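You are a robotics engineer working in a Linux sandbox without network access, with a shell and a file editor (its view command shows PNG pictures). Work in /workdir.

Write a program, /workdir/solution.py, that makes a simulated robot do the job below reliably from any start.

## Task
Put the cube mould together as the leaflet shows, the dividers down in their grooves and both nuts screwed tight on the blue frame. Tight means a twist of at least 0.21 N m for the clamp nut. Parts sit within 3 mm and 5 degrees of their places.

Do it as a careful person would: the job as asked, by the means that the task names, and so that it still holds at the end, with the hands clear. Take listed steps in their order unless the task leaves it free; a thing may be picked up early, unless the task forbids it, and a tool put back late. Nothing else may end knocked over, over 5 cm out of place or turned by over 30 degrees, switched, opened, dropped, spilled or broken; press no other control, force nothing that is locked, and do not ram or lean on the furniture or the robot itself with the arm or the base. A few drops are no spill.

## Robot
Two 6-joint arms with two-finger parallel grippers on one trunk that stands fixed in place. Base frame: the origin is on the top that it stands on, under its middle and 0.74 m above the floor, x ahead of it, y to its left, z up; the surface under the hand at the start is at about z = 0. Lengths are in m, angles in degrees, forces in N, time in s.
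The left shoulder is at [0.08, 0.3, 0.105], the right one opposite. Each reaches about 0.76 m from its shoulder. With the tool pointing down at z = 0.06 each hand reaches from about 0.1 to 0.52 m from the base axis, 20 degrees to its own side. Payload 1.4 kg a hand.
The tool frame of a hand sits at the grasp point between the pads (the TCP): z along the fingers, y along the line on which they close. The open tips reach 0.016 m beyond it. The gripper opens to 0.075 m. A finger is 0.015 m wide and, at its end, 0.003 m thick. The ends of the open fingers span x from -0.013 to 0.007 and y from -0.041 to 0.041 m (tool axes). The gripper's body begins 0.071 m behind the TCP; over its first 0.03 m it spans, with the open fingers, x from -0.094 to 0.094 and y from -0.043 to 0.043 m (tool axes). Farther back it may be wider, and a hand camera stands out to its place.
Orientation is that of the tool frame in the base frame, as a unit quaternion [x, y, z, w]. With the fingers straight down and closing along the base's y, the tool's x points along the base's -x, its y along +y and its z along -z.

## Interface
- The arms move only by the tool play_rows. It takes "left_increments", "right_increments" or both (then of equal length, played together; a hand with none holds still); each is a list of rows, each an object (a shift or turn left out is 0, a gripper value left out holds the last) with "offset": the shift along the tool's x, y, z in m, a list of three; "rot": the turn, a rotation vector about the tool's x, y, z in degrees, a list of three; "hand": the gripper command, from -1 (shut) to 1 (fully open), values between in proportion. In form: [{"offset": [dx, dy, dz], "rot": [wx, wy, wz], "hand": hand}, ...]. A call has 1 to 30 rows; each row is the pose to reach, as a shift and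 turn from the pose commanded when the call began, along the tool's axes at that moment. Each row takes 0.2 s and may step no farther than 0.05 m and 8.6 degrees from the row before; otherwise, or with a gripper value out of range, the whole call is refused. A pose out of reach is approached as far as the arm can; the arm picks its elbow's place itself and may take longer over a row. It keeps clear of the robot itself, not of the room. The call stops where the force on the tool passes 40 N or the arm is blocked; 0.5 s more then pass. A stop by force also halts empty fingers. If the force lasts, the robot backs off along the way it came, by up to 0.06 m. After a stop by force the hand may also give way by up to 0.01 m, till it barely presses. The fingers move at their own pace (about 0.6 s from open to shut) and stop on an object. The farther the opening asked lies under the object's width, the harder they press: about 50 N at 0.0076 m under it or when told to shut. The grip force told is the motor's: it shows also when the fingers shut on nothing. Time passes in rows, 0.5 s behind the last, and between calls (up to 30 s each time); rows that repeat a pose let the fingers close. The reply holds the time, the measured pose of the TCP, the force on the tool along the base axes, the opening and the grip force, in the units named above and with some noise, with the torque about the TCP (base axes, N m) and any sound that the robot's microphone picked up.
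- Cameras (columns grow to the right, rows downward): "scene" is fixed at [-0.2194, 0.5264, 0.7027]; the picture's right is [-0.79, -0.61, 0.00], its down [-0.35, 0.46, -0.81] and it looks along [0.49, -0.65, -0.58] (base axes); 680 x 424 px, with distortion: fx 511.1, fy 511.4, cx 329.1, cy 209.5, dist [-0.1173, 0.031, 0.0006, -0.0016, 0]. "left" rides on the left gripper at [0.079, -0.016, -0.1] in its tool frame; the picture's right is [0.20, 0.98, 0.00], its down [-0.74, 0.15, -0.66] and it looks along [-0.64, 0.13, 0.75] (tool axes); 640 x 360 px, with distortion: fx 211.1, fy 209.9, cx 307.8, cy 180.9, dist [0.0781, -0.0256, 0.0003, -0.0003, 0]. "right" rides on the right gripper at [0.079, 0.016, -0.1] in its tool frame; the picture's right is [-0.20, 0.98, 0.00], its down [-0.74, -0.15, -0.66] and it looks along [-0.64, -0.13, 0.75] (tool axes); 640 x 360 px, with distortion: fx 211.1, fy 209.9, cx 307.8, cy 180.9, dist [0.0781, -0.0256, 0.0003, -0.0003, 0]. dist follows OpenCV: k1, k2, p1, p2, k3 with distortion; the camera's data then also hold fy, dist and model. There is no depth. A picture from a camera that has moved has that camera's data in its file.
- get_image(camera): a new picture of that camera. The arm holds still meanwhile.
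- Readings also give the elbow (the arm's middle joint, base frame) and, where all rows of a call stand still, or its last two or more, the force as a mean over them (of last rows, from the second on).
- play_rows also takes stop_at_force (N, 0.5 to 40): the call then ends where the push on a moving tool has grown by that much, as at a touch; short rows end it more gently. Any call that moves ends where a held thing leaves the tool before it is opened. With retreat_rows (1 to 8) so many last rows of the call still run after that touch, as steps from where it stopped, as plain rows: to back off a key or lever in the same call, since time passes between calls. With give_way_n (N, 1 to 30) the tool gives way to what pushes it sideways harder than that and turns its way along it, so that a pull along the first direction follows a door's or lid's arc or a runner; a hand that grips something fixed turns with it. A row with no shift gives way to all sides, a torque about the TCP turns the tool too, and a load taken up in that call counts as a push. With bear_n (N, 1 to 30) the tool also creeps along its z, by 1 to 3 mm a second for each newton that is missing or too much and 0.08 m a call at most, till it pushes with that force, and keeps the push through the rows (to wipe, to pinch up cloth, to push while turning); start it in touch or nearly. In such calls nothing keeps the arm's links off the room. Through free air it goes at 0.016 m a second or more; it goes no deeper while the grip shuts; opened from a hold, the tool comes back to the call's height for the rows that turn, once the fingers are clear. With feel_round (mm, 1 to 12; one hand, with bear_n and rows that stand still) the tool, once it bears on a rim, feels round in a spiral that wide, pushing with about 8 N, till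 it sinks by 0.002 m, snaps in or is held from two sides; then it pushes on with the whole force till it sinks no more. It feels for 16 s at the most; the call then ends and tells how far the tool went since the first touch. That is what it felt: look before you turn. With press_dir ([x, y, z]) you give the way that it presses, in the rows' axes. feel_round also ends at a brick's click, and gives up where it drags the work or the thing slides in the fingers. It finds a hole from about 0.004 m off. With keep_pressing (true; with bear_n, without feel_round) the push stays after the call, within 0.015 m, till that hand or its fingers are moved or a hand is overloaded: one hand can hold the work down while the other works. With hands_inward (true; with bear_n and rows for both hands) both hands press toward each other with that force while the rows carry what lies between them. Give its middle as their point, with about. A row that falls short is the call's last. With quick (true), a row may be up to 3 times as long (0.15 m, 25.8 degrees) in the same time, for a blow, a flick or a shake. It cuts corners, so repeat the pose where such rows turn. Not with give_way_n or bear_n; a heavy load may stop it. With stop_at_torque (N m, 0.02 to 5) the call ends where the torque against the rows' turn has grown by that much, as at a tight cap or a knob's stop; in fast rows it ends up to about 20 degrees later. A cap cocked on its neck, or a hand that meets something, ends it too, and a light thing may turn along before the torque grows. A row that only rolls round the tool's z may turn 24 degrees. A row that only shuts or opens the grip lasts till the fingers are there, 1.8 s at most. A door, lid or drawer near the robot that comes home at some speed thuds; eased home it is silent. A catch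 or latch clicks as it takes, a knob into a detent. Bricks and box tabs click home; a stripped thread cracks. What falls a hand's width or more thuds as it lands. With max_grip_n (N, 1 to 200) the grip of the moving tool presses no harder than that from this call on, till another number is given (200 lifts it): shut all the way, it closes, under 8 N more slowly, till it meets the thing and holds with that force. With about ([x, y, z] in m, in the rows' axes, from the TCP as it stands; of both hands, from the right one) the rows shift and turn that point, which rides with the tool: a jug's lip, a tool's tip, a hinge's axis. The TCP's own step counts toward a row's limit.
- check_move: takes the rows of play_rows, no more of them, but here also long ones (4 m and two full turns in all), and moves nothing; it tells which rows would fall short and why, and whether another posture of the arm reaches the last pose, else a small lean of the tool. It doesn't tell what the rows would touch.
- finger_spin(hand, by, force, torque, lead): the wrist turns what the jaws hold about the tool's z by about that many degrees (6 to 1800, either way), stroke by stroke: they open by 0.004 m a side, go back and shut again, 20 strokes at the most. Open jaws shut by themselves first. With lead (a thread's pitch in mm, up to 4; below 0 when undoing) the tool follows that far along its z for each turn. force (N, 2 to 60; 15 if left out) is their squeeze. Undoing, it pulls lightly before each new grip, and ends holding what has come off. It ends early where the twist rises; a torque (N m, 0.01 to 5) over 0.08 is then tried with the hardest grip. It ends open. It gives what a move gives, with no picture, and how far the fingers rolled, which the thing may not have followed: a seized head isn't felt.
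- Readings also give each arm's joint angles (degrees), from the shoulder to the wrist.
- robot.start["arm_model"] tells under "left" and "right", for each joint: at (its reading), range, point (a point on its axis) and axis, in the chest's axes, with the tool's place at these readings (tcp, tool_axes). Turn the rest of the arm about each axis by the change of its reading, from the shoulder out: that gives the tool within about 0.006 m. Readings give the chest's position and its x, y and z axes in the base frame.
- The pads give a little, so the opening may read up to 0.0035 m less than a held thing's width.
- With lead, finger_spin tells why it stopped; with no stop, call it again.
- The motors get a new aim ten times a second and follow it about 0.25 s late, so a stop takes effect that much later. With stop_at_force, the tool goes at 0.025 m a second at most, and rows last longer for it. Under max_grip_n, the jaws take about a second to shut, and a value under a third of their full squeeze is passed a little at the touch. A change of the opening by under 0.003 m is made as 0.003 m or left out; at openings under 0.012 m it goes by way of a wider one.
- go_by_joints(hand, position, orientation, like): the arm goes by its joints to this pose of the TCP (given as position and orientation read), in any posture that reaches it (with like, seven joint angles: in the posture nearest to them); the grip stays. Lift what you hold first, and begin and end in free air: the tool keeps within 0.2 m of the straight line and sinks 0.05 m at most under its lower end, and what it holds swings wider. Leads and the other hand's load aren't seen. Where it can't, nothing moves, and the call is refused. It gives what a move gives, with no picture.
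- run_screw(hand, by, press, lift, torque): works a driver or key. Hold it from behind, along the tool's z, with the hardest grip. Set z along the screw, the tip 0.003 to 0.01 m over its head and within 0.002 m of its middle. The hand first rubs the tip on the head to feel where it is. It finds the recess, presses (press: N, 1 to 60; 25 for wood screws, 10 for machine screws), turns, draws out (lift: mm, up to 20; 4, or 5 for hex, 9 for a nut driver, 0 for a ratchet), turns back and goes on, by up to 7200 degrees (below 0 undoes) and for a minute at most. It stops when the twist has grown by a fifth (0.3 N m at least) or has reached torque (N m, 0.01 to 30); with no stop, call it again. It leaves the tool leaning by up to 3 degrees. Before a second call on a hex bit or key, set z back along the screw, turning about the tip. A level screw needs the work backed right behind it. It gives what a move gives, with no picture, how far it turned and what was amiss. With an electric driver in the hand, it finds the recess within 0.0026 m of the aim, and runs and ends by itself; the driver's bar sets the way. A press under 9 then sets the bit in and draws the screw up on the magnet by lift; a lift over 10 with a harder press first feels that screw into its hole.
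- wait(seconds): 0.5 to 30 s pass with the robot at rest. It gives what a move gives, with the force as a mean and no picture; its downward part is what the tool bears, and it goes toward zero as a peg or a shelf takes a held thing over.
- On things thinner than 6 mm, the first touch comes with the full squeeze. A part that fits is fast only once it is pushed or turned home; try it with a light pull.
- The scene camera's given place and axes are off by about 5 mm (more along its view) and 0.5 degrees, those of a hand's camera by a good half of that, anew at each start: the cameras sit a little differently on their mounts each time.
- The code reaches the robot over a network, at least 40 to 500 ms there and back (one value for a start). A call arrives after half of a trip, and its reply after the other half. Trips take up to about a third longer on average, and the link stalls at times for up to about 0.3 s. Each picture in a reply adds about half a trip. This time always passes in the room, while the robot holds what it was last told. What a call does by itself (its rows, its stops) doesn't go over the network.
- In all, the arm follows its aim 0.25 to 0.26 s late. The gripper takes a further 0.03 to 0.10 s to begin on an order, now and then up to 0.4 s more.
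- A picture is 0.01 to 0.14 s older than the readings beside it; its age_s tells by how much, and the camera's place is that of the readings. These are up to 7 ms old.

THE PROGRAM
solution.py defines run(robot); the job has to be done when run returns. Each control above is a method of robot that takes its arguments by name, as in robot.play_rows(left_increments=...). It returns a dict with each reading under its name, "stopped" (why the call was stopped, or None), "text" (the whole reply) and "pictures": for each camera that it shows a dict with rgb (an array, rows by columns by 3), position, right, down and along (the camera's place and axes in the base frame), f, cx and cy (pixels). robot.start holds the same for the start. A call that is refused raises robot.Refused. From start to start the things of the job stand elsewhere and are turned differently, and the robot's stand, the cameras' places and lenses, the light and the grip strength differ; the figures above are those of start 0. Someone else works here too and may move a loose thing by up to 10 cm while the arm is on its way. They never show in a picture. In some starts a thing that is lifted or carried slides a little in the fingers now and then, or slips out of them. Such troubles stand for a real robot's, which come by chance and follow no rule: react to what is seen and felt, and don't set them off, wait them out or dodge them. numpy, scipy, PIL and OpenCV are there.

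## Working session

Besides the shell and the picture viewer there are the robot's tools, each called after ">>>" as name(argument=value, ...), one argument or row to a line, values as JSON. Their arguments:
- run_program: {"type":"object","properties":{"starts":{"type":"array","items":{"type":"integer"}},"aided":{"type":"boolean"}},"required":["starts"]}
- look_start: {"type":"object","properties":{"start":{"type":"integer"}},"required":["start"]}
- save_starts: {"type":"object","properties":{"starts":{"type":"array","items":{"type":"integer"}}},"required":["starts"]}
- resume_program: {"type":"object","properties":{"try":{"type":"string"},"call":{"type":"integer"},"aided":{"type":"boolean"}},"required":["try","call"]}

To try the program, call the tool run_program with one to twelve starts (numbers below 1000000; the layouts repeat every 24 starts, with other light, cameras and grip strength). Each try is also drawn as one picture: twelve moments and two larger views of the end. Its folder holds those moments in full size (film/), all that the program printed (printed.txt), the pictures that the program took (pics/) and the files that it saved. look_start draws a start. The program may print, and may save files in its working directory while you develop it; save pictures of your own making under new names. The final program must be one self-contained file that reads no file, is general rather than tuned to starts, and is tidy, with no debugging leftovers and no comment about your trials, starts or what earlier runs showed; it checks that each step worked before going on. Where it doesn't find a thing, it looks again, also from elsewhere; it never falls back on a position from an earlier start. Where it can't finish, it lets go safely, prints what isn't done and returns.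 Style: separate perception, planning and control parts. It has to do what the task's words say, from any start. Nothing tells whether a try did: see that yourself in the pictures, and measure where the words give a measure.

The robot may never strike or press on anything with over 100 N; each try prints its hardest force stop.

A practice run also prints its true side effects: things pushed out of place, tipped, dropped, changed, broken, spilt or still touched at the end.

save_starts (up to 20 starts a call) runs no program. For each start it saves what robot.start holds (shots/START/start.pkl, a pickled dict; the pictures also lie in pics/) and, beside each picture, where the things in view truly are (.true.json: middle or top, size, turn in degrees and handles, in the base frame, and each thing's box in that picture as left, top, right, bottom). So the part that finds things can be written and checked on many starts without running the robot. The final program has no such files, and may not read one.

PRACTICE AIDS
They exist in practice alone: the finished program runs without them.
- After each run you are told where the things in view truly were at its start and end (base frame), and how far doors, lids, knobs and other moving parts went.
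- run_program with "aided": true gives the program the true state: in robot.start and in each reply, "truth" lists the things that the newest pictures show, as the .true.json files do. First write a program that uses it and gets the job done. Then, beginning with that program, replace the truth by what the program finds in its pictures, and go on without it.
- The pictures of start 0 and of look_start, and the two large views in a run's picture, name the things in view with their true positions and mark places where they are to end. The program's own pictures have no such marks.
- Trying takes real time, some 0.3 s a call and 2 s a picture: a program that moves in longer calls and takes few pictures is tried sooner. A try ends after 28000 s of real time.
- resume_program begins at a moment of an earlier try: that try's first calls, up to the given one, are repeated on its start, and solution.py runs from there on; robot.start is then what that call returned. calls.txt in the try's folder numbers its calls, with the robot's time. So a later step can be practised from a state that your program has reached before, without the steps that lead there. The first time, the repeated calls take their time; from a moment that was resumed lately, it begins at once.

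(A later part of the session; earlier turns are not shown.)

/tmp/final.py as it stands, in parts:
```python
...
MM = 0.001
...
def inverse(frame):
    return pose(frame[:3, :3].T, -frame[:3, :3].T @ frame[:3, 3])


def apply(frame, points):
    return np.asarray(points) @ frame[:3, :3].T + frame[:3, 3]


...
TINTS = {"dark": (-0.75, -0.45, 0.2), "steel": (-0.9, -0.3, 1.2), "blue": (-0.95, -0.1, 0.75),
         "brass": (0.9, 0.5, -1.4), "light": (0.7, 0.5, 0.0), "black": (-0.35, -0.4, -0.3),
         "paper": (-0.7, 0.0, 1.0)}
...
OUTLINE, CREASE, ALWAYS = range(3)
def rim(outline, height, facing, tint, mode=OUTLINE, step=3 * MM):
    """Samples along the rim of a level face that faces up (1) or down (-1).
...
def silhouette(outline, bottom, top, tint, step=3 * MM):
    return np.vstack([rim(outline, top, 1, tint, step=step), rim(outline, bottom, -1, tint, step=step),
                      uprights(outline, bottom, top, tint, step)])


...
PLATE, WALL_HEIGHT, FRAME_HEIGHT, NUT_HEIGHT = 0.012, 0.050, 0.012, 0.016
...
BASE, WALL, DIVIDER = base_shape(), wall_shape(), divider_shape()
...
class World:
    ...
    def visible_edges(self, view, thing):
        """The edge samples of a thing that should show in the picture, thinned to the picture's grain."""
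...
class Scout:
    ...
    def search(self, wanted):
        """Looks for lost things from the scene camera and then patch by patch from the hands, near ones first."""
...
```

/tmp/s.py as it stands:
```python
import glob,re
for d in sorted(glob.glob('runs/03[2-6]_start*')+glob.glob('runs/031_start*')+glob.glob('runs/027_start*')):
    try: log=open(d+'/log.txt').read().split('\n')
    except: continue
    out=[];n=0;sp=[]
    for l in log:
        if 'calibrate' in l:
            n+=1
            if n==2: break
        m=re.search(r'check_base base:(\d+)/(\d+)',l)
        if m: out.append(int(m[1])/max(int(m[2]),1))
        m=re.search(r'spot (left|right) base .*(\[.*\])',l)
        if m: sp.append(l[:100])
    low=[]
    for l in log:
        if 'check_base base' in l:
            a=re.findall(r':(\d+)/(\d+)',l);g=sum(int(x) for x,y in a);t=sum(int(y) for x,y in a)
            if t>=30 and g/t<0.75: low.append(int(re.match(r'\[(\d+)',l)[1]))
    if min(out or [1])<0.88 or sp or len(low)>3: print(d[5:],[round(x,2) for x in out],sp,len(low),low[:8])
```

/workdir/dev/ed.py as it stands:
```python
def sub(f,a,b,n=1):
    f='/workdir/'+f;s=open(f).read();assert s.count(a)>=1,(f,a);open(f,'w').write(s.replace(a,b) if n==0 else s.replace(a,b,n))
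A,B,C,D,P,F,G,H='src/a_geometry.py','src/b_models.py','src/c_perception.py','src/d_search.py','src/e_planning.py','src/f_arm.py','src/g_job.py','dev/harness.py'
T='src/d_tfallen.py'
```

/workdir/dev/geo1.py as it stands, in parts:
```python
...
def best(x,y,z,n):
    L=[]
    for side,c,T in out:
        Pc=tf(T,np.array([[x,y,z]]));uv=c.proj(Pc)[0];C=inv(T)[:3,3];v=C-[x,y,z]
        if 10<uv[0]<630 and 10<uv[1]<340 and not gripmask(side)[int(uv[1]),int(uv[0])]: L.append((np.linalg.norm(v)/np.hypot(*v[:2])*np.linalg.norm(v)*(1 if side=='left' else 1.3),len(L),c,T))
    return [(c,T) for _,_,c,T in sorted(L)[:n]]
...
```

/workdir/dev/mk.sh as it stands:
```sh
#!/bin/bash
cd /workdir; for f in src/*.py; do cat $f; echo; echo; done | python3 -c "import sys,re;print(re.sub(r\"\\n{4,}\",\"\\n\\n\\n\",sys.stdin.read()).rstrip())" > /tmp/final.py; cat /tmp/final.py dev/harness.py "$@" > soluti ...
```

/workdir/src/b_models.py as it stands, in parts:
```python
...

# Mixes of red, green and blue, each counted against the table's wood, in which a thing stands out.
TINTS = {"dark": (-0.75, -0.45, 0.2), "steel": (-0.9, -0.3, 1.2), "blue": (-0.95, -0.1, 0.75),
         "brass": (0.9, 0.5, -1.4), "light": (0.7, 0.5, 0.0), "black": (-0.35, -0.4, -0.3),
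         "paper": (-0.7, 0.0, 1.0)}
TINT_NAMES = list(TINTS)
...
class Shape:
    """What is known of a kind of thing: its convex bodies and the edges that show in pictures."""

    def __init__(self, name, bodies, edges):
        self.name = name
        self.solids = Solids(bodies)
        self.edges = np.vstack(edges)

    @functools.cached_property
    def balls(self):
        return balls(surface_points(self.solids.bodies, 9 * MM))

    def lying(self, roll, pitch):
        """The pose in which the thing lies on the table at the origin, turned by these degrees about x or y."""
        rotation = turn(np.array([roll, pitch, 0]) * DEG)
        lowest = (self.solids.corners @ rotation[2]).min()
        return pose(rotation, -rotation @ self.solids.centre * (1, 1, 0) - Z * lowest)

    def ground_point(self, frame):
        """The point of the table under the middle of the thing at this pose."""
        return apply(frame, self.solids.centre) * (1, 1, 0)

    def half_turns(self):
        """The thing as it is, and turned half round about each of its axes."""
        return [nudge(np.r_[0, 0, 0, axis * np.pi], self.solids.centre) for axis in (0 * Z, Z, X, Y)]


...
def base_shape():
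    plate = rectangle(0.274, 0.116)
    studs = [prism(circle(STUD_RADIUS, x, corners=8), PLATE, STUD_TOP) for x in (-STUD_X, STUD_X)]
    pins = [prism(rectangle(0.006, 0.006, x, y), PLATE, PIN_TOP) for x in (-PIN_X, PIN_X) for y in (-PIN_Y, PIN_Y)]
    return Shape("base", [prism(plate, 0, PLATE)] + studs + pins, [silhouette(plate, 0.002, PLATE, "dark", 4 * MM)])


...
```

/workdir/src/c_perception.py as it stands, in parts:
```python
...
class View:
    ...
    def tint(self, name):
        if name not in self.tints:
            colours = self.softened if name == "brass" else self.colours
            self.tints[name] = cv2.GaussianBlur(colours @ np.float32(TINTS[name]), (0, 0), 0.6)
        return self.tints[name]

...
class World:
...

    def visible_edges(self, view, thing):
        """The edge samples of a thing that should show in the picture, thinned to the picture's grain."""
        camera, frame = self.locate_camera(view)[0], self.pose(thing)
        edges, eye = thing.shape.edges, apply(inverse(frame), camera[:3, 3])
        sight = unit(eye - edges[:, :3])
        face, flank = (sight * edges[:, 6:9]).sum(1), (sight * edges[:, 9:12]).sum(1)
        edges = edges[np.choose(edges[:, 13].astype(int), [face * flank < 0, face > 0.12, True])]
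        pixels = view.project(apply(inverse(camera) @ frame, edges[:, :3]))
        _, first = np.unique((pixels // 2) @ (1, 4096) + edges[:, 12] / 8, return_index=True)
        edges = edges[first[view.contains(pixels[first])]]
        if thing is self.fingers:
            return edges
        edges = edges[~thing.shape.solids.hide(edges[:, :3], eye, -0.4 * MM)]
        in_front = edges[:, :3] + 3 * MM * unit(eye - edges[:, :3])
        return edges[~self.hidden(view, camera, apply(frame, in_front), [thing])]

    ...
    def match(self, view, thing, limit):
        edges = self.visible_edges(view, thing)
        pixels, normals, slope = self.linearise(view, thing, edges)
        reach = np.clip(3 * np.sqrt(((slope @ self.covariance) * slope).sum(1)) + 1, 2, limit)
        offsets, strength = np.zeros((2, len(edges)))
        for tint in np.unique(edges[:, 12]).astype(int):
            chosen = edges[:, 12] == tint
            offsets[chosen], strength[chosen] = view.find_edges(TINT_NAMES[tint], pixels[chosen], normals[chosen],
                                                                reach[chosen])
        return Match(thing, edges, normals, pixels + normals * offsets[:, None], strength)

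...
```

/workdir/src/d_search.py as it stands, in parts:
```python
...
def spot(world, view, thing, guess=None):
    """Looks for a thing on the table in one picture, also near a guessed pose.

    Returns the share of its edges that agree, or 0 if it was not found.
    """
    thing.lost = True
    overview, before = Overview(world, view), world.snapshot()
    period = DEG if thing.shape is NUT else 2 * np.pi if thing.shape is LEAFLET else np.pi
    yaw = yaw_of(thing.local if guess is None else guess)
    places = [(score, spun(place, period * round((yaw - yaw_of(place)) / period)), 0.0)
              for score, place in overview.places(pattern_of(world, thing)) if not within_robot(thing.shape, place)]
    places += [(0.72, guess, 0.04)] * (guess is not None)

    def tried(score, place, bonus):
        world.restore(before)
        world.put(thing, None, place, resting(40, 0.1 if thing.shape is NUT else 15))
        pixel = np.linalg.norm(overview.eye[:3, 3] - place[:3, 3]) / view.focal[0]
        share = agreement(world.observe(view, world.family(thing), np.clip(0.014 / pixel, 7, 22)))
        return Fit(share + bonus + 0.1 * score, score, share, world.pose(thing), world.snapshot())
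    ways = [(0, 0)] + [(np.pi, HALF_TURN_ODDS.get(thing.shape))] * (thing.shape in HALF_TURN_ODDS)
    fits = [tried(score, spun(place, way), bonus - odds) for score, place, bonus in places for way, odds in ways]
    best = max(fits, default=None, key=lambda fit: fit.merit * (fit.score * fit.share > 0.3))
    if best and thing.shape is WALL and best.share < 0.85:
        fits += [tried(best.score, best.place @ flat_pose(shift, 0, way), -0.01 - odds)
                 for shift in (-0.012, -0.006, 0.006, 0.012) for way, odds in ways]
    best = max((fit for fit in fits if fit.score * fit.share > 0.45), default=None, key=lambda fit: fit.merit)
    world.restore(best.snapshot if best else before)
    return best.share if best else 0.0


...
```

```bash
cd /workdir; cp -r src dev/src_032; python3 - <<'E'
import sys;sys.path.insert(0,'dev')
from ed import *
sub(B,'''# Mixes of red, green and blue, each counted against the table's wood, in which a thing stands out.
''','''# Mixes of red, green and blue, each counted against the table's wood, in which a thing stands out.
# "grey" is taken in proportion to the brightness, so that shadows do not show in it.
''')
sub(B,'''"paper": (-0.7, 0.0, 1.0)}''','''"paper": (-0.7, 0.0, 1.0), "grey": (-1.0, 0.0, 1.0)}''')
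sub(B,'''    """What is known of a kind of thing: its convex bodies and the edges that show in pictures."""

    def __init__(self, name, bodies, edges):''','''    """What is known of a kind of thing: its convex bodies and the edges that show in pictures.

    The plain edges are less exact but harder to mistake; they serve for a wide search.
    """

    def __init__(self, name, bodies, edges, plain_edges=None):''')
sub(B,'''        self.edges = np.vstack(edges)
''','''        self.edges, self.plain_edges = np.vstack(edges), np.vstack(plain_edges or edges)
''')
sub(B,'''[silhouette(plate, 0.002, PLATE, "dark", 4 * MM)])''','''[silhouette(plate, 0.002, PLATE, "dark", 4 * MM)],
                 [rim(plate, PLATE, 1, "grey", CREASE, 4 * MM)])''')
sub(C,'''        if name not in self.tints:
            colours = self.softened if name == "brass" else self.colours
''','''        if name not in self.tints and name == "grey":
            colours = cv2.GaussianBlur(self.colours, (0, 0), 0.8)
            self.tints[name] = colours @ np.float32(TINTS[name]) / (colours.mean(2) + 0.05)
        elif name not in self.tints:
            colours = self.softened if name == "brass" else self.colours
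''')
sub(C,'''    def visible_edges(self, view, thing):
        """The edge samples of a thing that should show in the picture, thinned to the picture's grain."""''','''    def visible_edges(self, view, thing, edges):
        """Those of a thing's edge samples that should show in the picture, thinned to the picture's grain."""''')
sub(C,'''        edges, eye = thing.shape.edges, apply(inverse(frame), camera[:3, 3])
''','''        eye = apply(inverse(frame), camera[:3, 3])
''')
sub(C,'''self.visible_edges(view, thing)''','''self.visible_edges(view, thing, thing.shape.plain_edges if limit > 4 else thing.shape.edges)''')
sub(D,'''thing.shape is WALL and best.share < 0.85''','''thing.shape in (WALL, BASE) and best.share < 0.85''')
E
diff -r dev/src_032 src; grep -n "Shape(" src/*.py | cut -c1-160
```

```text
diff -r dev/src_032/b_models.py src/b_models.py
124a125
> # "grey" is taken in proportion to the brightness, so that shadows do not show in it.
127c128
<          "paper": (-0.7, 0.0, 1.0)}
---
>          "paper": (-0.7, 0.0, 1.0), "grey": (-1.0, 0.0, 1.0)}
169c170
<     """What is known of a kind of thing: its convex bodies and the edges that show in pictures."""
---
>     """What is known of a kind of thing: its convex bodies and the edges that show in pictures.
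171c172,175
<     def __init__(self, name, bodies, edges):
---
>     The plain edges are less exact but harder to mistake; they serve for a wide search.
>     """
> 
>     def __init__(self, name, bodies, edges, plain_edges=None):
174c178
<         self.edges = np.vstack(edges)
---
>         self.edges, self.plain_edges = np.vstack(edges), np.vstack(plain_edges or edges)
214c218,219
<     return Shape("base", [prism(plate, 0, PLATE)] + studs + pins, [silhouette(plate, 0.002, PLATE, "dark", 4 * MM)])
---
>     return Shape("base", [prism(plate, 0, PLATE)] + studs + pins, [silhouette(plate, 0.002, PLATE, "dark", 4 * MM)],
>                  [rim(plate, PLATE, 1, "grey", CREASE, 4 * MM)])
diff -r dev/src_032/c_perception.py src/c_perception.py
36c36,39
<         if name not in self.tints:
---
>         if name not in self.tints and name == "grey":
>             colours = cv2.GaussianBlur(self.colours, (0, 0), 0.8)
>             self.tints[name] = colours @ np.float32(TINTS[name]) / (colours.mean(2) + 0.05)
>         elif name not in self.tints:
293,294c296,297
<     def visible_edges(self, view, thing):
<         """The edge samples of a thing that should show in the picture, thinned to the picture's grain."""
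---
>     def visible_edges(self, view, thing, edges):
>         """Those of a thing's edge samples that should show in the picture, thinned to the picture's grain."""
296c299
<         edges, eye = thing.shape.edges, apply(inverse(frame), camera[:3, 3])
---
>         eye = apply(inverse(frame), camera[:3, 3])
334c337
<         edges = self.visible_edges(view, thing)
---
>         edges = self.visible_edges(view, thing, thing.shape.plain_edges if limit > 4 else thing.shape.edges)
diff -r dev/src_032/d_search.py src/d_search.py
224c224
<     if best and thing.shape is WALL and best.share < 0.85:
---
>     if best and thing.shape in (WALL, BASE) and best.share < 0.85:
src/b_models.py:218:    return Shape("base", [prism(plate, 0, PLATE)] + studs + pins, [silhouette(plate, 0.002, PLATE, "dark", 4 * MM)],
src/b_models.py:234:    return Shape("wall", [prism(rectangle(2 * WALL_END, WALL_WIDTH), 0, WALL_HEIGHT)] + lugs,
src/b_models.py:245:    return Shape("divider", [prism(outline, 0, WALL_HEIGHT)], edges[edges[:, 11] < 0.5])
src/b_models.py:255:    return Shape("frame", [prism(outline, 0, FRAME_HEIGHT) for outline in rails + [end_body, -end_body]],
src/b_models.py:261:    return Shape("nut", [prism(circle(NUT_RADIUS, corners=12), HUB_HEIGHT, NUT_HEIGHT),
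src/b_models.py:270:    return Shape("holder", [prism(plate, 0, SLOT_FLOOR)] + ribs, [silhouette(plate, 0, SLOT_FLOOR, "dark", 4 * MM)])
src/b_models.py:284:    return Shape("leaflet", [body], carried(BOARD, edges))
src/b_models.py:295:    return Shape("fingers", [apply(finger, body) for finger in finger_poses(gap) for body in FINGER.bodies], edges)
```

```bash
cat /tmp/o1 /tmp/o2 | cut -c1-400
```

```text
DIVERGED 118
036 120078 23 
DIVERGED 196
036 144104 23 
DIVERGED 115
036 168130 20 
DIVERGED 148
036 192156 21 
036 216182 78 
DIVERGED 179
036 240208 25 
036 264234 72 
DIVERGED 126
036 288260 20 
DIVERGED 109
036 312286 20 
036 48000 72 
DIVERGED 155
036 72026 20 
DIVERGED 449
036 96052 60 [90]0.71>1.00/13.9 [155]0.56>0.59/2.4 [187]0.59>0.63/2.2 [219]0.47>0.39/3.9 [230]0.64>0.65/1.0 [364]0.70>0.68/3.0 [373]0.68>0.64/1.8
DIVERGED 128
035 204 21 
035 205 69 
035 206 72 
035 207 72 
DIVERGED 203
035 208 25 [106]0.99>1.00/0.7
DIVERGED 173
035 209 33 
035 210 72 
DIVERGED 124
035 211 21 
DIVERGED 104
035 212 20 
035 213 71 
035 214 69 
DIVERGED 144
035 215 21 
```

```bash
cd /workdir; export OMP_NUM_THREADS=1; dev/mk.sh; awk 'length>120' /tmp/final.py | wc -l; cat /tmp/sum.sh
```

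```text
0
#!/bin/bash
cd /workdir
for d in runs/$1_start*; do echo "$(basename $d | sed 's/.*start//'): $(grep -E 'Trouble|SOUND' $d/log.txt | sed -E 's/PRINT Trouble: //;s/the //g;s/(left|right) arm was stopped: stopped in row [0-9]+ \((left|right) hand\): //;s/held thing left.*/SLIP/;s/is not where it was/moved/' | cut -c1-60 | tr '\n' ';') tw $(grep ' tighten' $d/log.txt | sed -E 's/.*\((True|False), (np.float64\()?([-0-9.]*|None).*/\3/' | cut -c2-4| tr '\n' ' ')"; done; date
```

>>> run_program(
  starts=[96052,209,200,194,500001,500003,500005,500007,500009,500011,500013,500015],
)

```text
start 96052: the program ran to its end; ended at 1372 s after 581 calls; force stops 0; side effects: none; picture: runs/037_start96052/film.png
truly, at the start (base frame, m): mould base middle [0.238, -0.1, 0.047], turned 157.0 degrees; grooved wall middle [0.351, 0.144, 0.025], turned -119.0 degrees; grooved wall middle [0.229, 0.213, 0.025], turned 104.0 degrees; mould divider middle [0.256, -0.283, 0.035], turned -81.0 degrees; mould divider middle [0.263, -0.326, 0.035], turned -81.0 degrees; mould divider middle [0.27, -0.37, 0.035], turned -81.0 degrees; mould divider middle [0.276, -0.413, 0.035], turned -81.0 degrees; filling frame middle [0.42, -0.514, 0.006], turned -176.0 degrees; clamp nut middle [0.091, 0.128, 0.008], turned 178.0 degrees; divider holder middle [0.266, -0.348, 0.011], turned -81.0 degrees; leaflet middle [0.546, -0.078, 0.133], turned -93.0 degrees
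truly, at the end (base frame, m): mould base middle [0.238, -0.1, 0.047], turned 157.0 degrees; grooved wall middle [0.251, -0.07, 0.037], turned -24.0 degrees; grooved wall middle [0.225, -0.131, 0.037], turned 157.0 degrees; mould divider middle [0.264, -0.111, 0.037], turned -23.0 degrees; mould divider middle [0.212, -0.089, 0.037], turned -23.0 degrees; mould divider middle [0.314, -0.134, 0.037], turned -23.0 degrees; filling frame middle [0.238, -0.101, 0.068], turned -23.0 degrees; clamp nut middle [0.128, -0.053, 0.082], turned -150.0 degrees; clamp nut middle [0.348, -0.148, 0.082], turned 74.0 degrees; divider holder middle [0.266, -0.348, 0.011], turned -81.0 degrees
[581] The mould is assembled.

start 209: the program ran to its end; ended at 1308 s after 579 calls; force stops 0; side effects: none; picture: runs/037_start209/film.png
truly, at the start (base frame, m): mould base middle [0.241, -0.12, 0.047], turned 161.0 degrees; grooved wall middle [0.388, 0.213, 0.025], turned 70.0 degrees; grooved wall middle [0.215, 0.289, 0.025], turned 103.0 degrees; mould divider middle [0.237, -0.269, 0.035], turned -99.0 degrees; mould divider middle [0.23, -0.313, 0.035], turned -99.0 degrees; mould divider middle [0.223, -0.356, 0.035], turned -99.0 degrees; filling frame middle [0.461, -0.39, 0.006], turned 174.0 degrees; clamp nut middle [0.353, 0.047, 0.008], turned -42.0 degrees; clamp nut middle [0.23, 0.074, 0.008], turned 164.0 degrees; divider holder middle [0.226, -0.335, 0.011], turned -99.0 degrees; leaflet middle [0.557, -0.074, 0.133], turned -91.0 degrees
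truly, at the end (base frame, m): mould base middle [0.241, -0.12, 0.047], turned 161.0 degrees; grooved wall middle [0.252, -0.088, 0.037], turned -19.0 degrees; grooved wall middle [0.231, -0.151, 0.037], turned 161.0 degrees; mould divider middle [0.321, -0.147, 0.037], turned -19.0 degrees; mould divider middle [0.215, -0.111, 0.037], turned -19.0 degrees; mould divider middle [0.268, -0.129, 0.037], turned -19.0 degrees; filling frame middle [0.241, -0.119, 0.068], turned 161.0 degrees; clamp nut middle [0.355, -0.158, 0.082], turned -100.0 degrees; clamp nut middle [0.128, -0.081, 0.082], turned -178.0 degrees; divider holder middle [0.226, -0.335, 0.011], turned -99.0 degrees
[579] The mould is assembled.

start 200: the program ran to its end; ended at 1457 s after 666 calls; force stops 0; side effects: none; picture: runs/037_start200/film.png
truly, at the start (base frame, m): mould base middle [0.242, 0.115, 0.047], turned 160.0 degrees; grooved wall middle [0.449, 0.169, 0.025], turned 97.0 degrees; grooved wall middle [0.253, 0.383, 0.025], turned 4.0 degrees; mould divider middle [0.26, -0.171, 0.035], turned -90.0 degrees; mould divider middle [0.261, -0.215, 0.035], turned -90.0 degrees; mould divider middle [0.261, -0.259, 0.035], turned -90.0 degrees; mould divider middle [0.261, -0.303, 0.035], turned -90.0 degrees; filling frame middle [0.456, -0.366, 0.006], turned 138.0 degrees; clamp nut middle [0.506, 0.409, 0.008], turned 156.0 degrees; clamp nut middle [0.361, 0.312, 0.008], turned 3.0 degrees; divider holder middle [0.261, -0.237, 0.011], turned -90.0 degrees; leaflet middle [0.601, 0.147, 0.133], turned -88.0 degrees
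truly, at the end (base frame, m): mould base middle [0.242, 0.115, 0.047], turned 160.0 degrees; grooved wall middle [0.231, 0.084, 0.037], turned 160.0 degrees; grooved wall middle [0.254, 0.146, 0.037], turned -20.0 degrees; mould divider middle [0.269, 0.105, 0.037], turned -21.0 degrees; mould divider middle [0.216, 0.124, 0.037], turned -20.0 degrees; mould divider middle [0.164, 0.143, 0.037], turned -21.0 degrees; filling frame middle [0.243, 0.114, 0.068], turned 160.0 degrees; clamp nut middle [0.13, 0.156, 0.082], turned -19.0 degrees; clamp nut middle [0.355, 0.073, 0.082], turned 41.0 degrees; divider holder middle [0.261, -0.237, 0.011], turned -90.0 degrees
[666] The mould is assembled.

start 194: the program ran to its end; ended at 1926 s after 761 calls; force stops 0; side effects: none; picture: runs/037_start194/film.png
truly, at the start (base frame, m): mould base middle [0.395, 0.221, 0.047], turned 22.0 degrees; grooved wall middle [0.707, 0.228, 0.025], turned 153.0 degrees; grooved wall middle [0.495, 0.543, 0.025], turned -175.0 degrees; mould divider middle [0.219, 0.097, 0.035], turned -132.0 degrees; mould divider middle [0.19, 0.064, 0.035], turned -132.0 degrees; mould divider middle [0.16, 0.031, 0.035], turned -132.0 degrees; mould divider middle [0.131, -0.001, 0.035], turned -132.0 degrees; filling frame middle [0.202, -0.123, 0.006], turned -135.0 degrees; clamp nut middle [0.33, 0.384, 0.008], turned 43.0 degrees; clamp nut middle [0.586, 0.324, 0.008], turned 46.0 degrees; leaflet middle [0.535, -0.027, 0.133], turned -138.0 degrees; divider holder middle [0.175, 0.048, 0.011], turned -132.0 degrees
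truly, at the end (base frame, m): mould base middle [0.395, 0.221, 0.047], turned 22.0 degrees; grooved wall middle [0.383, 0.252, 0.037], turned 22.0 degrees; grooved wall middle [0.408, 0.191, 0.037], turned -158.0 degrees; mould divider middle [0.474, 0.252, 0.037], turned -158.0 degrees; mould divider middle [0.421, 0.232, 0.037], turned -158.0 degrees; mould divider middle [0.369, 0.211, 0.037], turned -158.0 degrees; filling frame middle [0.395, 0.221, 0.068], turned 22.0 degrees; clamp nut middle [0.284, 0.177, 0.082], turned 80.0 degrees; clamp nut middle [0.507, 0.266, 0.082], turned 130.0 degrees
[761] The mould is assembled.

start 500001: the program ran to its end; ended at 1525 s after 627 calls; force stops 0; side effects: none; picture: runs/037_start500001/film.png
truly, at the start (base frame, m): mould base middle [0.239, -0.02, 0.047], turned 83.0 degrees; grooved wall middle [0.369, 0.382, 0.025], turned 113.0 degrees; grooved wall middle [0.109, 0.064, 0.025], turned 95.0 degrees; mould divider middle [0.231, -0.216, 0.035], turned -73.0 degrees; mould divider middle [0.243, -0.258, 0.035], turned -73.0 degrees; mould divider middle [0.256, -0.301, 0.035], turned -73.0 degrees; mould divider middle [0.268, -0.343, 0.035], turned -73.0 degrees; filling frame middle [0.458, -0.369, 0.006], turned -71.0 degrees; clamp nut middle [0.233, 0.213, 0.008], turned -41.0 degrees; clamp nut middle [0.403, 0.089, 0.008], turned -95.0 degrees; divider holder middle [0.249, -0.279, 0.011], turned -73.0 degrees; leaflet middle [0.559, 0.001, 0.133], turned -90.0 degrees
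truly, at the end (base frame, m): mould base middle [0.239, -0.02, 0.047], turned 83.0 degrees; grooved wall middle [0.272, -0.025, 0.037], turned -97.0 degrees; grooved wall middle [0.207, -0.016, 0.037], turned 83.0 degrees; mould divider middle [0.23, -0.104, 0.037], turned -97.0 degrees; mould divider middle [0.236, -0.048, 0.037], turned -97.0 degrees; mould divider middle [0.243, 0.008, 0.037], turned -98.0 degrees; mould divider middle [0.249, 0.063, 0.037], turned -97.0 degrees; filling frame middle [0.24, -0.021, 0.068], turned 83.0 degrees; clamp nut middle [0.225, -0.139, 0.082], turned -165.0 degrees; clamp nut middle [0.254, 0.099, 0.082], turned -160.0 degrees; divider holder middle [0.249, -0.279, 0.011], turned -73.0 degrees
[627] The mould is assembled.

start 500003: the program ran to its end; ended at 1412 s after 659 calls; force stops 0; side effects: none; picture: runs/037_start500003/film.png
truly, at the start (base frame, m): mould base middle [0.296, -0.095, 0.047], turned 101.0 degrees; grooved wall middle [0.454, 0.23, 0.025], turned -162.0 degrees; grooved wall middle [0.223, 0.252, 0.025], turned -88.0 degrees; mould divider middle [0.153, -0.394, 0.035], turned -59.0 degrees; mould divider middle [0.176, -0.432, 0.035], turned -59.0 degrees; mould divider middle [0.198, -0.47, 0.035], turned -59.0 degrees; mould divider middle [0.22, -0.508, 0.035], turned -59.0 degrees; filling frame middle [0.388, -0.564, 0.006], turned -90.0 degrees; clamp nut middle [0.137, 0.01, 0.008], turned -24.0 degrees; clamp nut middle [0.103, -0.091, 0.008], turned -133.0 degrees; divider holder middle [0.187, -0.451, 0.011], turned -59.0 degrees; leaflet middle [0.547, -0.057, 0.133], turned -98.0 degrees
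truly, at the end (base frame, m): mould base middle [0.296, -0.095, 0.047], turned 101.0 degrees; grooved wall middle [0.264, -0.102, 0.037], turned 101.0 degrees; grooved wall middle [0.329, -0.089, 0.037], turned -78.0 degrees; mould divider middle [0.291, -0.068, 0.037], turned -79.0 degrees; mould divider middle [0.302, -0.123, 0.037], turned -78.0 degrees; mould divider middle [0.314, -0.178, 0.037], turned -78.0 degrees; mould divider middle [0.28, -0.013, 0.037], turned -79.0 degrees; filling frame middle [0.297, -0.095, 0.068], turned 101.0 degrees; clamp nut middle [0.273, 0.022, 0.082], turned 56.0 degrees; clamp nut middle [0.32, -0.213, 0.082], turned 69.0 degrees; divider holder middle [0.187, -0.451, 0.011], turned -59.0 degrees
[659] The mould is assembled.

start 500005: the program ran to its end; ended at 1291 s after 605 calls; force stops 0; side effects: none; picture: runs/037_start500005/film.png
truly, at the start (base frame, m): mould base middle [0.336, -0.172, 0.047], turned -49.0 degrees; grooved wall middle [0.173, 0.064, 0.025], turned 144.0 degrees; grooved wall middle [0.182, -0.181, 0.025], turned 141.0 degrees; mould divider middle [0.397, -0.432, 0.035], turned -51.0 degrees; mould divider middle [0.425, -0.466, 0.035], turned -51.0 degrees; mould divider middle [0.452, -0.501, 0.035], turned -51.0 degrees; mould divider middle [0.48, -0.535, 0.035], turned -51.0 degrees; filling frame middle [0.642, -0.377, 0.006], turned 14.0 degrees; clamp nut middle [0.388, -0.037, 0.008], turned -75.0 degrees; clamp nut middle [0.517, -0.172, 0.008], turned -2.0 degrees; leaflet middle [0.533, 0.038, 0.133], turned -45.0 degrees; divider holder middle [0.438, -0.483, 0.011], turned -51.0 degrees
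truly, at the end (base frame, m): mould base middle [0.336, -0.172, 0.047], turned -49.0 degrees; grooved wall middle [0.31, -0.194, 0.037], turned 131.0 degrees; grooved wall middle [0.361, -0.151, 0.037], turned -49.0 degrees; mould divider middle [0.281, -0.109, 0.037], turned -49.0 degrees; mould divider middle [0.318, -0.151, 0.037], turned -49.0 degrees; mould divider middle [0.354, -0.194, 0.037], turned -49.0 degrees; filling frame middle [0.336, -0.173, 0.068], turned -49.0 degrees; clamp nut middle [0.257, -0.082, 0.082], turned -117.0 degrees; clamp nut middle [0.414, -0.263, 0.082], turned -58.0 degrees; divider holder middle [0.438, -0.483, 0.011], turned -51.0 degrees
[605] The mould is assembled.

start 500007: the program ran to its end; ended at 1379 s after 627 calls; force stops 0; side effects: none; picture: runs/037_start500007/film.png
truly, at the start (base frame, m): mould base middle [0.348, -0.046, 0.047], turned 71.0 degrees; grooved wall middle [0.378, 0.343, 0.025], turned -173.0 degrees; grooved wall middle [0.05, 0.098, 0.025], turned -172.0 degrees; mould divider middle [0.246, -0.265, 0.035], turned -89.0 degrees; mould divider middle [0.247, -0.309, 0.035], turned -89.0 degrees; mould divider middle [0.248, -0.353, 0.035], turned -89.0 degrees; mould divider middle [0.249, -0.397, 0.035], turned -89.0 degrees; filling frame middle [0.386, -0.367, 0.006], turned 93.0 degrees; clamp nut middle [0.462, 0.202, 0.008], turned 171.0 degrees; clamp nut middle [0.192, -0.173, 0.008], turned -149.0 degrees; divider holder middle [0.247, -0.331, 0.011], turned -89.0 degrees; leaflet middle [0.592, -0.046, 0.133], turned -90.0 degrees
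truly, at the end (base frame, m): mould base middle [0.348, -0.046, 0.047], turned 71.0 degrees; grooved wall middle [0.317, -0.035, 0.037], turned 71.0 degrees; grooved wall middle [0.38, -0.057, 0.037], turned -109.0 degrees; mould divider middle [0.321, -0.125, 0.037], turned -110.0 degrees; mould divider middle [0.377, 0.033, 0.037], turned 70.0 degrees; mould divider middle [0.339, -0.072, 0.037], turned -109.0 degrees; mould divider middle [0.358, -0.019, 0.037], turned -110.0 degrees; filling frame middle [0.348, -0.046, 0.068], turned -109.0 degrees; clamp nut middle [0.388, 0.067, 0.082], turned -105.0 degrees; clamp nut middle [0.309, -0.159, 0.082], turned 167.0 degrees; divider holder middle [0.247, -0.331, 0.011], turned -89.0 degrees
[627] The mould is assembled.

start 500009: the program ran to its end; ended at 1524 s after 584 calls; force stops 0; side effects: none; picture: runs/037_start500009/film.png
truly, at the start (base frame, m): mould base middle [0.241, -0.12, 0.047], turned 161.0 degrees; grooved wall middle [0.388, 0.213, 0.025], turned 70.0 degrees; grooved wall middle [0.215, 0.289, 0.025], turned 103.0 degrees; mould divider middle [0.237, -0.269, 0.035], turned -99.0 degrees; mould divider middle [0.23, -0.313, 0.035], turned -99.0 degrees; mould divider middle [0.223, -0.356, 0.035], turned -99.0 degrees; mould divider middle [0.216, -0.4, 0.035], turned -99.0 degrees; filling frame middle [0.461, -0.39, 0.006], turned 174.0 degrees; clamp nut middle [0.353, 0.047, 0.008], turned -42.0 degrees; clamp nut middle [0.23, 0.074, 0.008], turned 164.0 degrees; divider holder middle [0.226, -0.335, 0.011], turned -99.0 degrees; leaflet middle [0.557, -0.074, 0.133], turned -91.0 degrees
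truly, at the end (base frame, m): mould base middle [0.241, -0.12, 0.047], turned 161.0 degrees; grooved wall middle [0.252, -0.088, 0.037], turned -19.0 degrees; grooved wall middle [0.231, -0.151, 0.037], turned 161.0 degrees; mould divider middle [0.321, -0.147, 0.037], turned -18.0 degrees; mould divider middle [0.215, -0.11, 0.037], turned -19.0 degrees; mould divider middle [0.268, -0.129, 0.037], turned -18.0 degrees; filling frame middle [0.242, -0.12, 0.068], turned 161.0 degrees; clamp nut middle [0.355, -0.159, 0.082], turned -107.0 degrees; clamp nut middle [0.128, -0.081, 0.082], turned 179.0 degrees; divider holder middle [0.226, -0.335, 0.011], turned -99.0 degrees
[584] The mould is assembled.

start 500011: the program ran to its end; ended at 1665 s after 729 calls; force stops 0; side effects: none; picture: runs/037_start500011/film.png
truly, at the start (base frame, m): mould base middle [0.281, -0.268, 0.047], turned -160.0 degrees; grooved wall middle [0.383, 0.139, 0.025], turned -98.0 degrees; grooved wall middle [0.189, 0.023, 0.025], turned -97.0 degrees; mould divider middle [0.231, -0.449, 0.035], turned -117.0 degrees; mould divider middle [0.211, -0.488, 0.035], turned -117.0 degrees; mould divider middle [0.19, -0.527, 0.035], turned -117.0 degrees; mould divider middle [0.17, -0.566, 0.035], turned -117.0 degrees; filling frame middle [0.394, -0.562, 0.006], turned -109.0 degrees; clamp nut middle [0.351, -0.056, 0.008], turned -129.0 degrees; clamp nut middle [0.467, -0.294, 0.008], turned -154.0 degrees; divider holder middle [0.201, -0.508, 0.011], turned -117.0 degrees
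truly, at the end (base frame, m): mould base middle [0.281, -0.268, 0.047], turned -160.0 degrees; grooved wall middle [0.27, -0.237, 0.037], turned 20.0 degrees; grooved wall middle [0.292, -0.299, 0.037], turned -160.0 degrees; mould divider middle [0.201, -0.296, 0.037], turned -161.0 degrees; mould divider middle [0.254, -0.277, 0.037], turned -161.0 degrees; mould divider middle [0.307, -0.259, 0.037], turned 19.0 degrees; mould divider middle [0.36, -0.24, 0.037], turned -161.0 degrees; filling frame middle [0.281, -0.268, 0.068], turned -160.0 degrees; clamp nut middle [0.394, -0.228, 0.082], turned 91.0 degrees; clamp nut middle [0.168, -0.309, 0.082], turned 38.0 degrees; divider holder middle [0.201, -0.508, 0.011], turned -117.0 degrees
[729] The mould is assembled.

start 500013: the program ran to its end; ended at 1497 s after 708 calls; force stops 0; side effects: none; picture: runs/037_start500013/film.png
truly, at the start (base frame, m): mould base middle [0.288, -0.202, 0.047], turned -10.0 degrees; grooved wall middle [0.27, 0.242, 0.025], turned 80.0 degrees; grooved wall middle [0.117, 0.008, 0.025], turned -105.0 degrees; mould divider middle [0.235, -0.35, 0.035], turned -85.0 degrees; mould divider middle [0.238, -0.393, 0.035], turned -85.0 degrees; mould divider middle [0.242, -0.437, 0.035], turned -85.0 degrees; mould divider middle [0.245, -0.481, 0.035], turned -85.0 degrees; filling frame middle [0.447, -0.478, 0.006], turned 177.0 degrees; clamp nut middle [0.13, 0.238, 0.008], turned -20.0 degrees; clamp nut middle [0.4, 0.241, 0.008], turned 22.0 degrees; divider holder middle [0.24, -0.415, 0.011], turned -85.0 degrees
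truly, at the end (base frame, m): mould base middle [0.288, -0.202, 0.047], turned -10.0 degrees; grooved wall middle [0.294, -0.169, 0.037], turned -10.0 degrees; grooved wall middle [0.282, -0.235, 0.037], turned 170.0 degrees; mould divider middle [0.316, -0.207, 0.037], turned -10.0 degrees; mould divider middle [0.37, -0.218, 0.037], turned -10.0 degrees; filling frame middle [0.289, -0.202, 0.068], turned 170.0 degrees; clamp nut middle [0.406, -0.223, 0.082], turned -89.0 degrees; clamp nut middle [0.17, -0.181, 0.082], turned -75.0 degrees; divider holder middle [0.24, -0.415, 0.011], turned -85.0 degrees
[708] The mould is assembled.

start 500015: the program ran to its end; ended at 1306 s after 585 calls; force stops 0; side effects: none; picture: runs/037_start500015/film.png
truly, at the start (base frame, m): mould base middle [0.297, -0.093, 0.047], turned -94.0 degrees; grooved wall middle [0.413, 0.283, 0.025], turned -135.0 degrees; grooved wall middle [0.162, -0.097, 0.025], turned 87.0 degrees; mould divider middle [0.2, -0.328, 0.035], turned -67.0 degrees; mould divider middle [0.217, -0.368, 0.035], turned -67.0 degrees; mould divider middle [0.234, -0.409, 0.035], turned -67.0 degrees; mould divider middle [0.252, -0.449, 0.035], turned -67.0 degrees; filling frame middle [0.437, -0.36, 0.006], turned -95.0 degrees; clamp nut middle [0.42, 0.034, 0.008], turned 173.0 degrees; clamp nut middle [0.417, -0.018, 0.008], turned 163.0 degrees; divider holder middle [0.226, -0.388, 0.011], turned -67.0 degrees; leaflet middle [0.606, -0.096, 0.133], turned -90.0 degrees
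truly, at the end (base frame, m): mould base middle [0.297, -0.093, 0.047], turned -94.0 degrees; grooved wall middle [0.33, -0.095, 0.037], turned -95.0 degrees; grooved wall middle [0.264, -0.09, 0.037], turned 86.0 degrees; mould divider middle [0.304, -0.008, 0.037], turned 85.0 degrees; mould divider middle [0.299, -0.064, 0.037], turned -95.0 degrees; mould divider middle [0.295, -0.12, 0.037], turned -95.0 degrees; mould divider middle [0.29, -0.176, 0.037], turned -95.0 degrees; filling frame middle [0.297, -0.092, 0.068], turned -95.0 degrees; clamp nut middle [0.306, 0.027, 0.082], turned 3.0 degrees; clamp nut middle [0.287, -0.212, 0.082], turned -99.0 degrees; divider holder middle [0.226, -0.388, 0.011], turned -67.0 degrees
[585] The mould is assembled.
```

```bash
cd /workdir; export OMP_NUM_THREADS=1; cp /tmp/final.py dev/final_037.py; bash /tmp/sum.sh 037; sed -i "s#sorted(glob.glob('runs/03\[2-6\]_start\*').*):#sorted(glob.glob('runs/'+__import__('sys').argv[1]+'_start*')):#" /tmp/s.py; python3 /tmp/s.py 037 | cut -c1-240; grep -c "work_in False" runs/037*/log.txt runs/036*/log.txt | sed 's/runs.//;s/.log.txt//' | tr '\n' ' '
```

```text
194: [103] SLIP;[314] SLIP;[399] SLIP; tw .37 .5 .43 .5 
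200: [143] holder moved; tw .51 .56 .51 .5 
209:  tw .35 .49 .44 .62 
500001: [145] SLIP;[199] SLIP; tw .37 .63 .56 .6 
500003: [68] SLIP; tw .32 .58 .55 .53 
500005: [221] right arm cannot reach there; tw .48 .61 .57 .54 
500007:  tw .49 .46 .66 .67 
500009:  tw .36 .61 .63 .61 
500011:  tw .4 .51 .52 .46 
500013: [413] nut does not go into its place; tw .45 .46 .49 .5 
500015:  tw .42 .4 .39 .46 
96052:  tw .33 .56 .52 .48 
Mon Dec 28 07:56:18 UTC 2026
037_start194 [1.0, 1.0, 0.95, 0.96, 0.78, 0.9, 1.0, 0.99] [] 2 [86, 549]
037_start200 [0.99, 0.99, 1.0, 1.0, 0.98, 0.98, 1.0, 1.0] [] 6 [428, 456, 481, 510, 537, 557]
037_start209 [1.0, 0.99, 1.0, 0.99, 0.99, 0.88, 0.88, 0.94] [] 0 []
037_start500009 [1.0, 1.0, 1.0, 0.97, 0.88, 1.0, 1.0, 0.86] [] 0 []
037_start500011 [1.0, 0.98, 0.99, 1.0, 1.0, 1.0, 1.0, 0.95] [] 9 [345, 349, 352, 531, 557, 583, 601, 649]
037_start96052 [1.0, 1.0, 0.98, 0.99, 0.99, 0.75, 0.86, 0.99] ['[22]   spot right base (0.241,-0.101,-0.000,-23)  [-4.7 -1.4 -0.   0.   0.  -0.2]'] 0 []
037_start194:0 037_start200:0 037_start209:0 037_start500001:0 037_start500003:0 037_start500005:0 037_start500007:0 037_start500009:0 037_start500011:0 037_start500013:1 037_start500015:0 037_start96052:0 036_start120078:0 036_start144104:0 036_start168130:0 036_start192156:0 036_start216182:2 036_start240208:0 036_start264234:0 036_start288260:0 036_start312286:0 036_start48000:0 036_start72026:0 036_start96052:10 
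```

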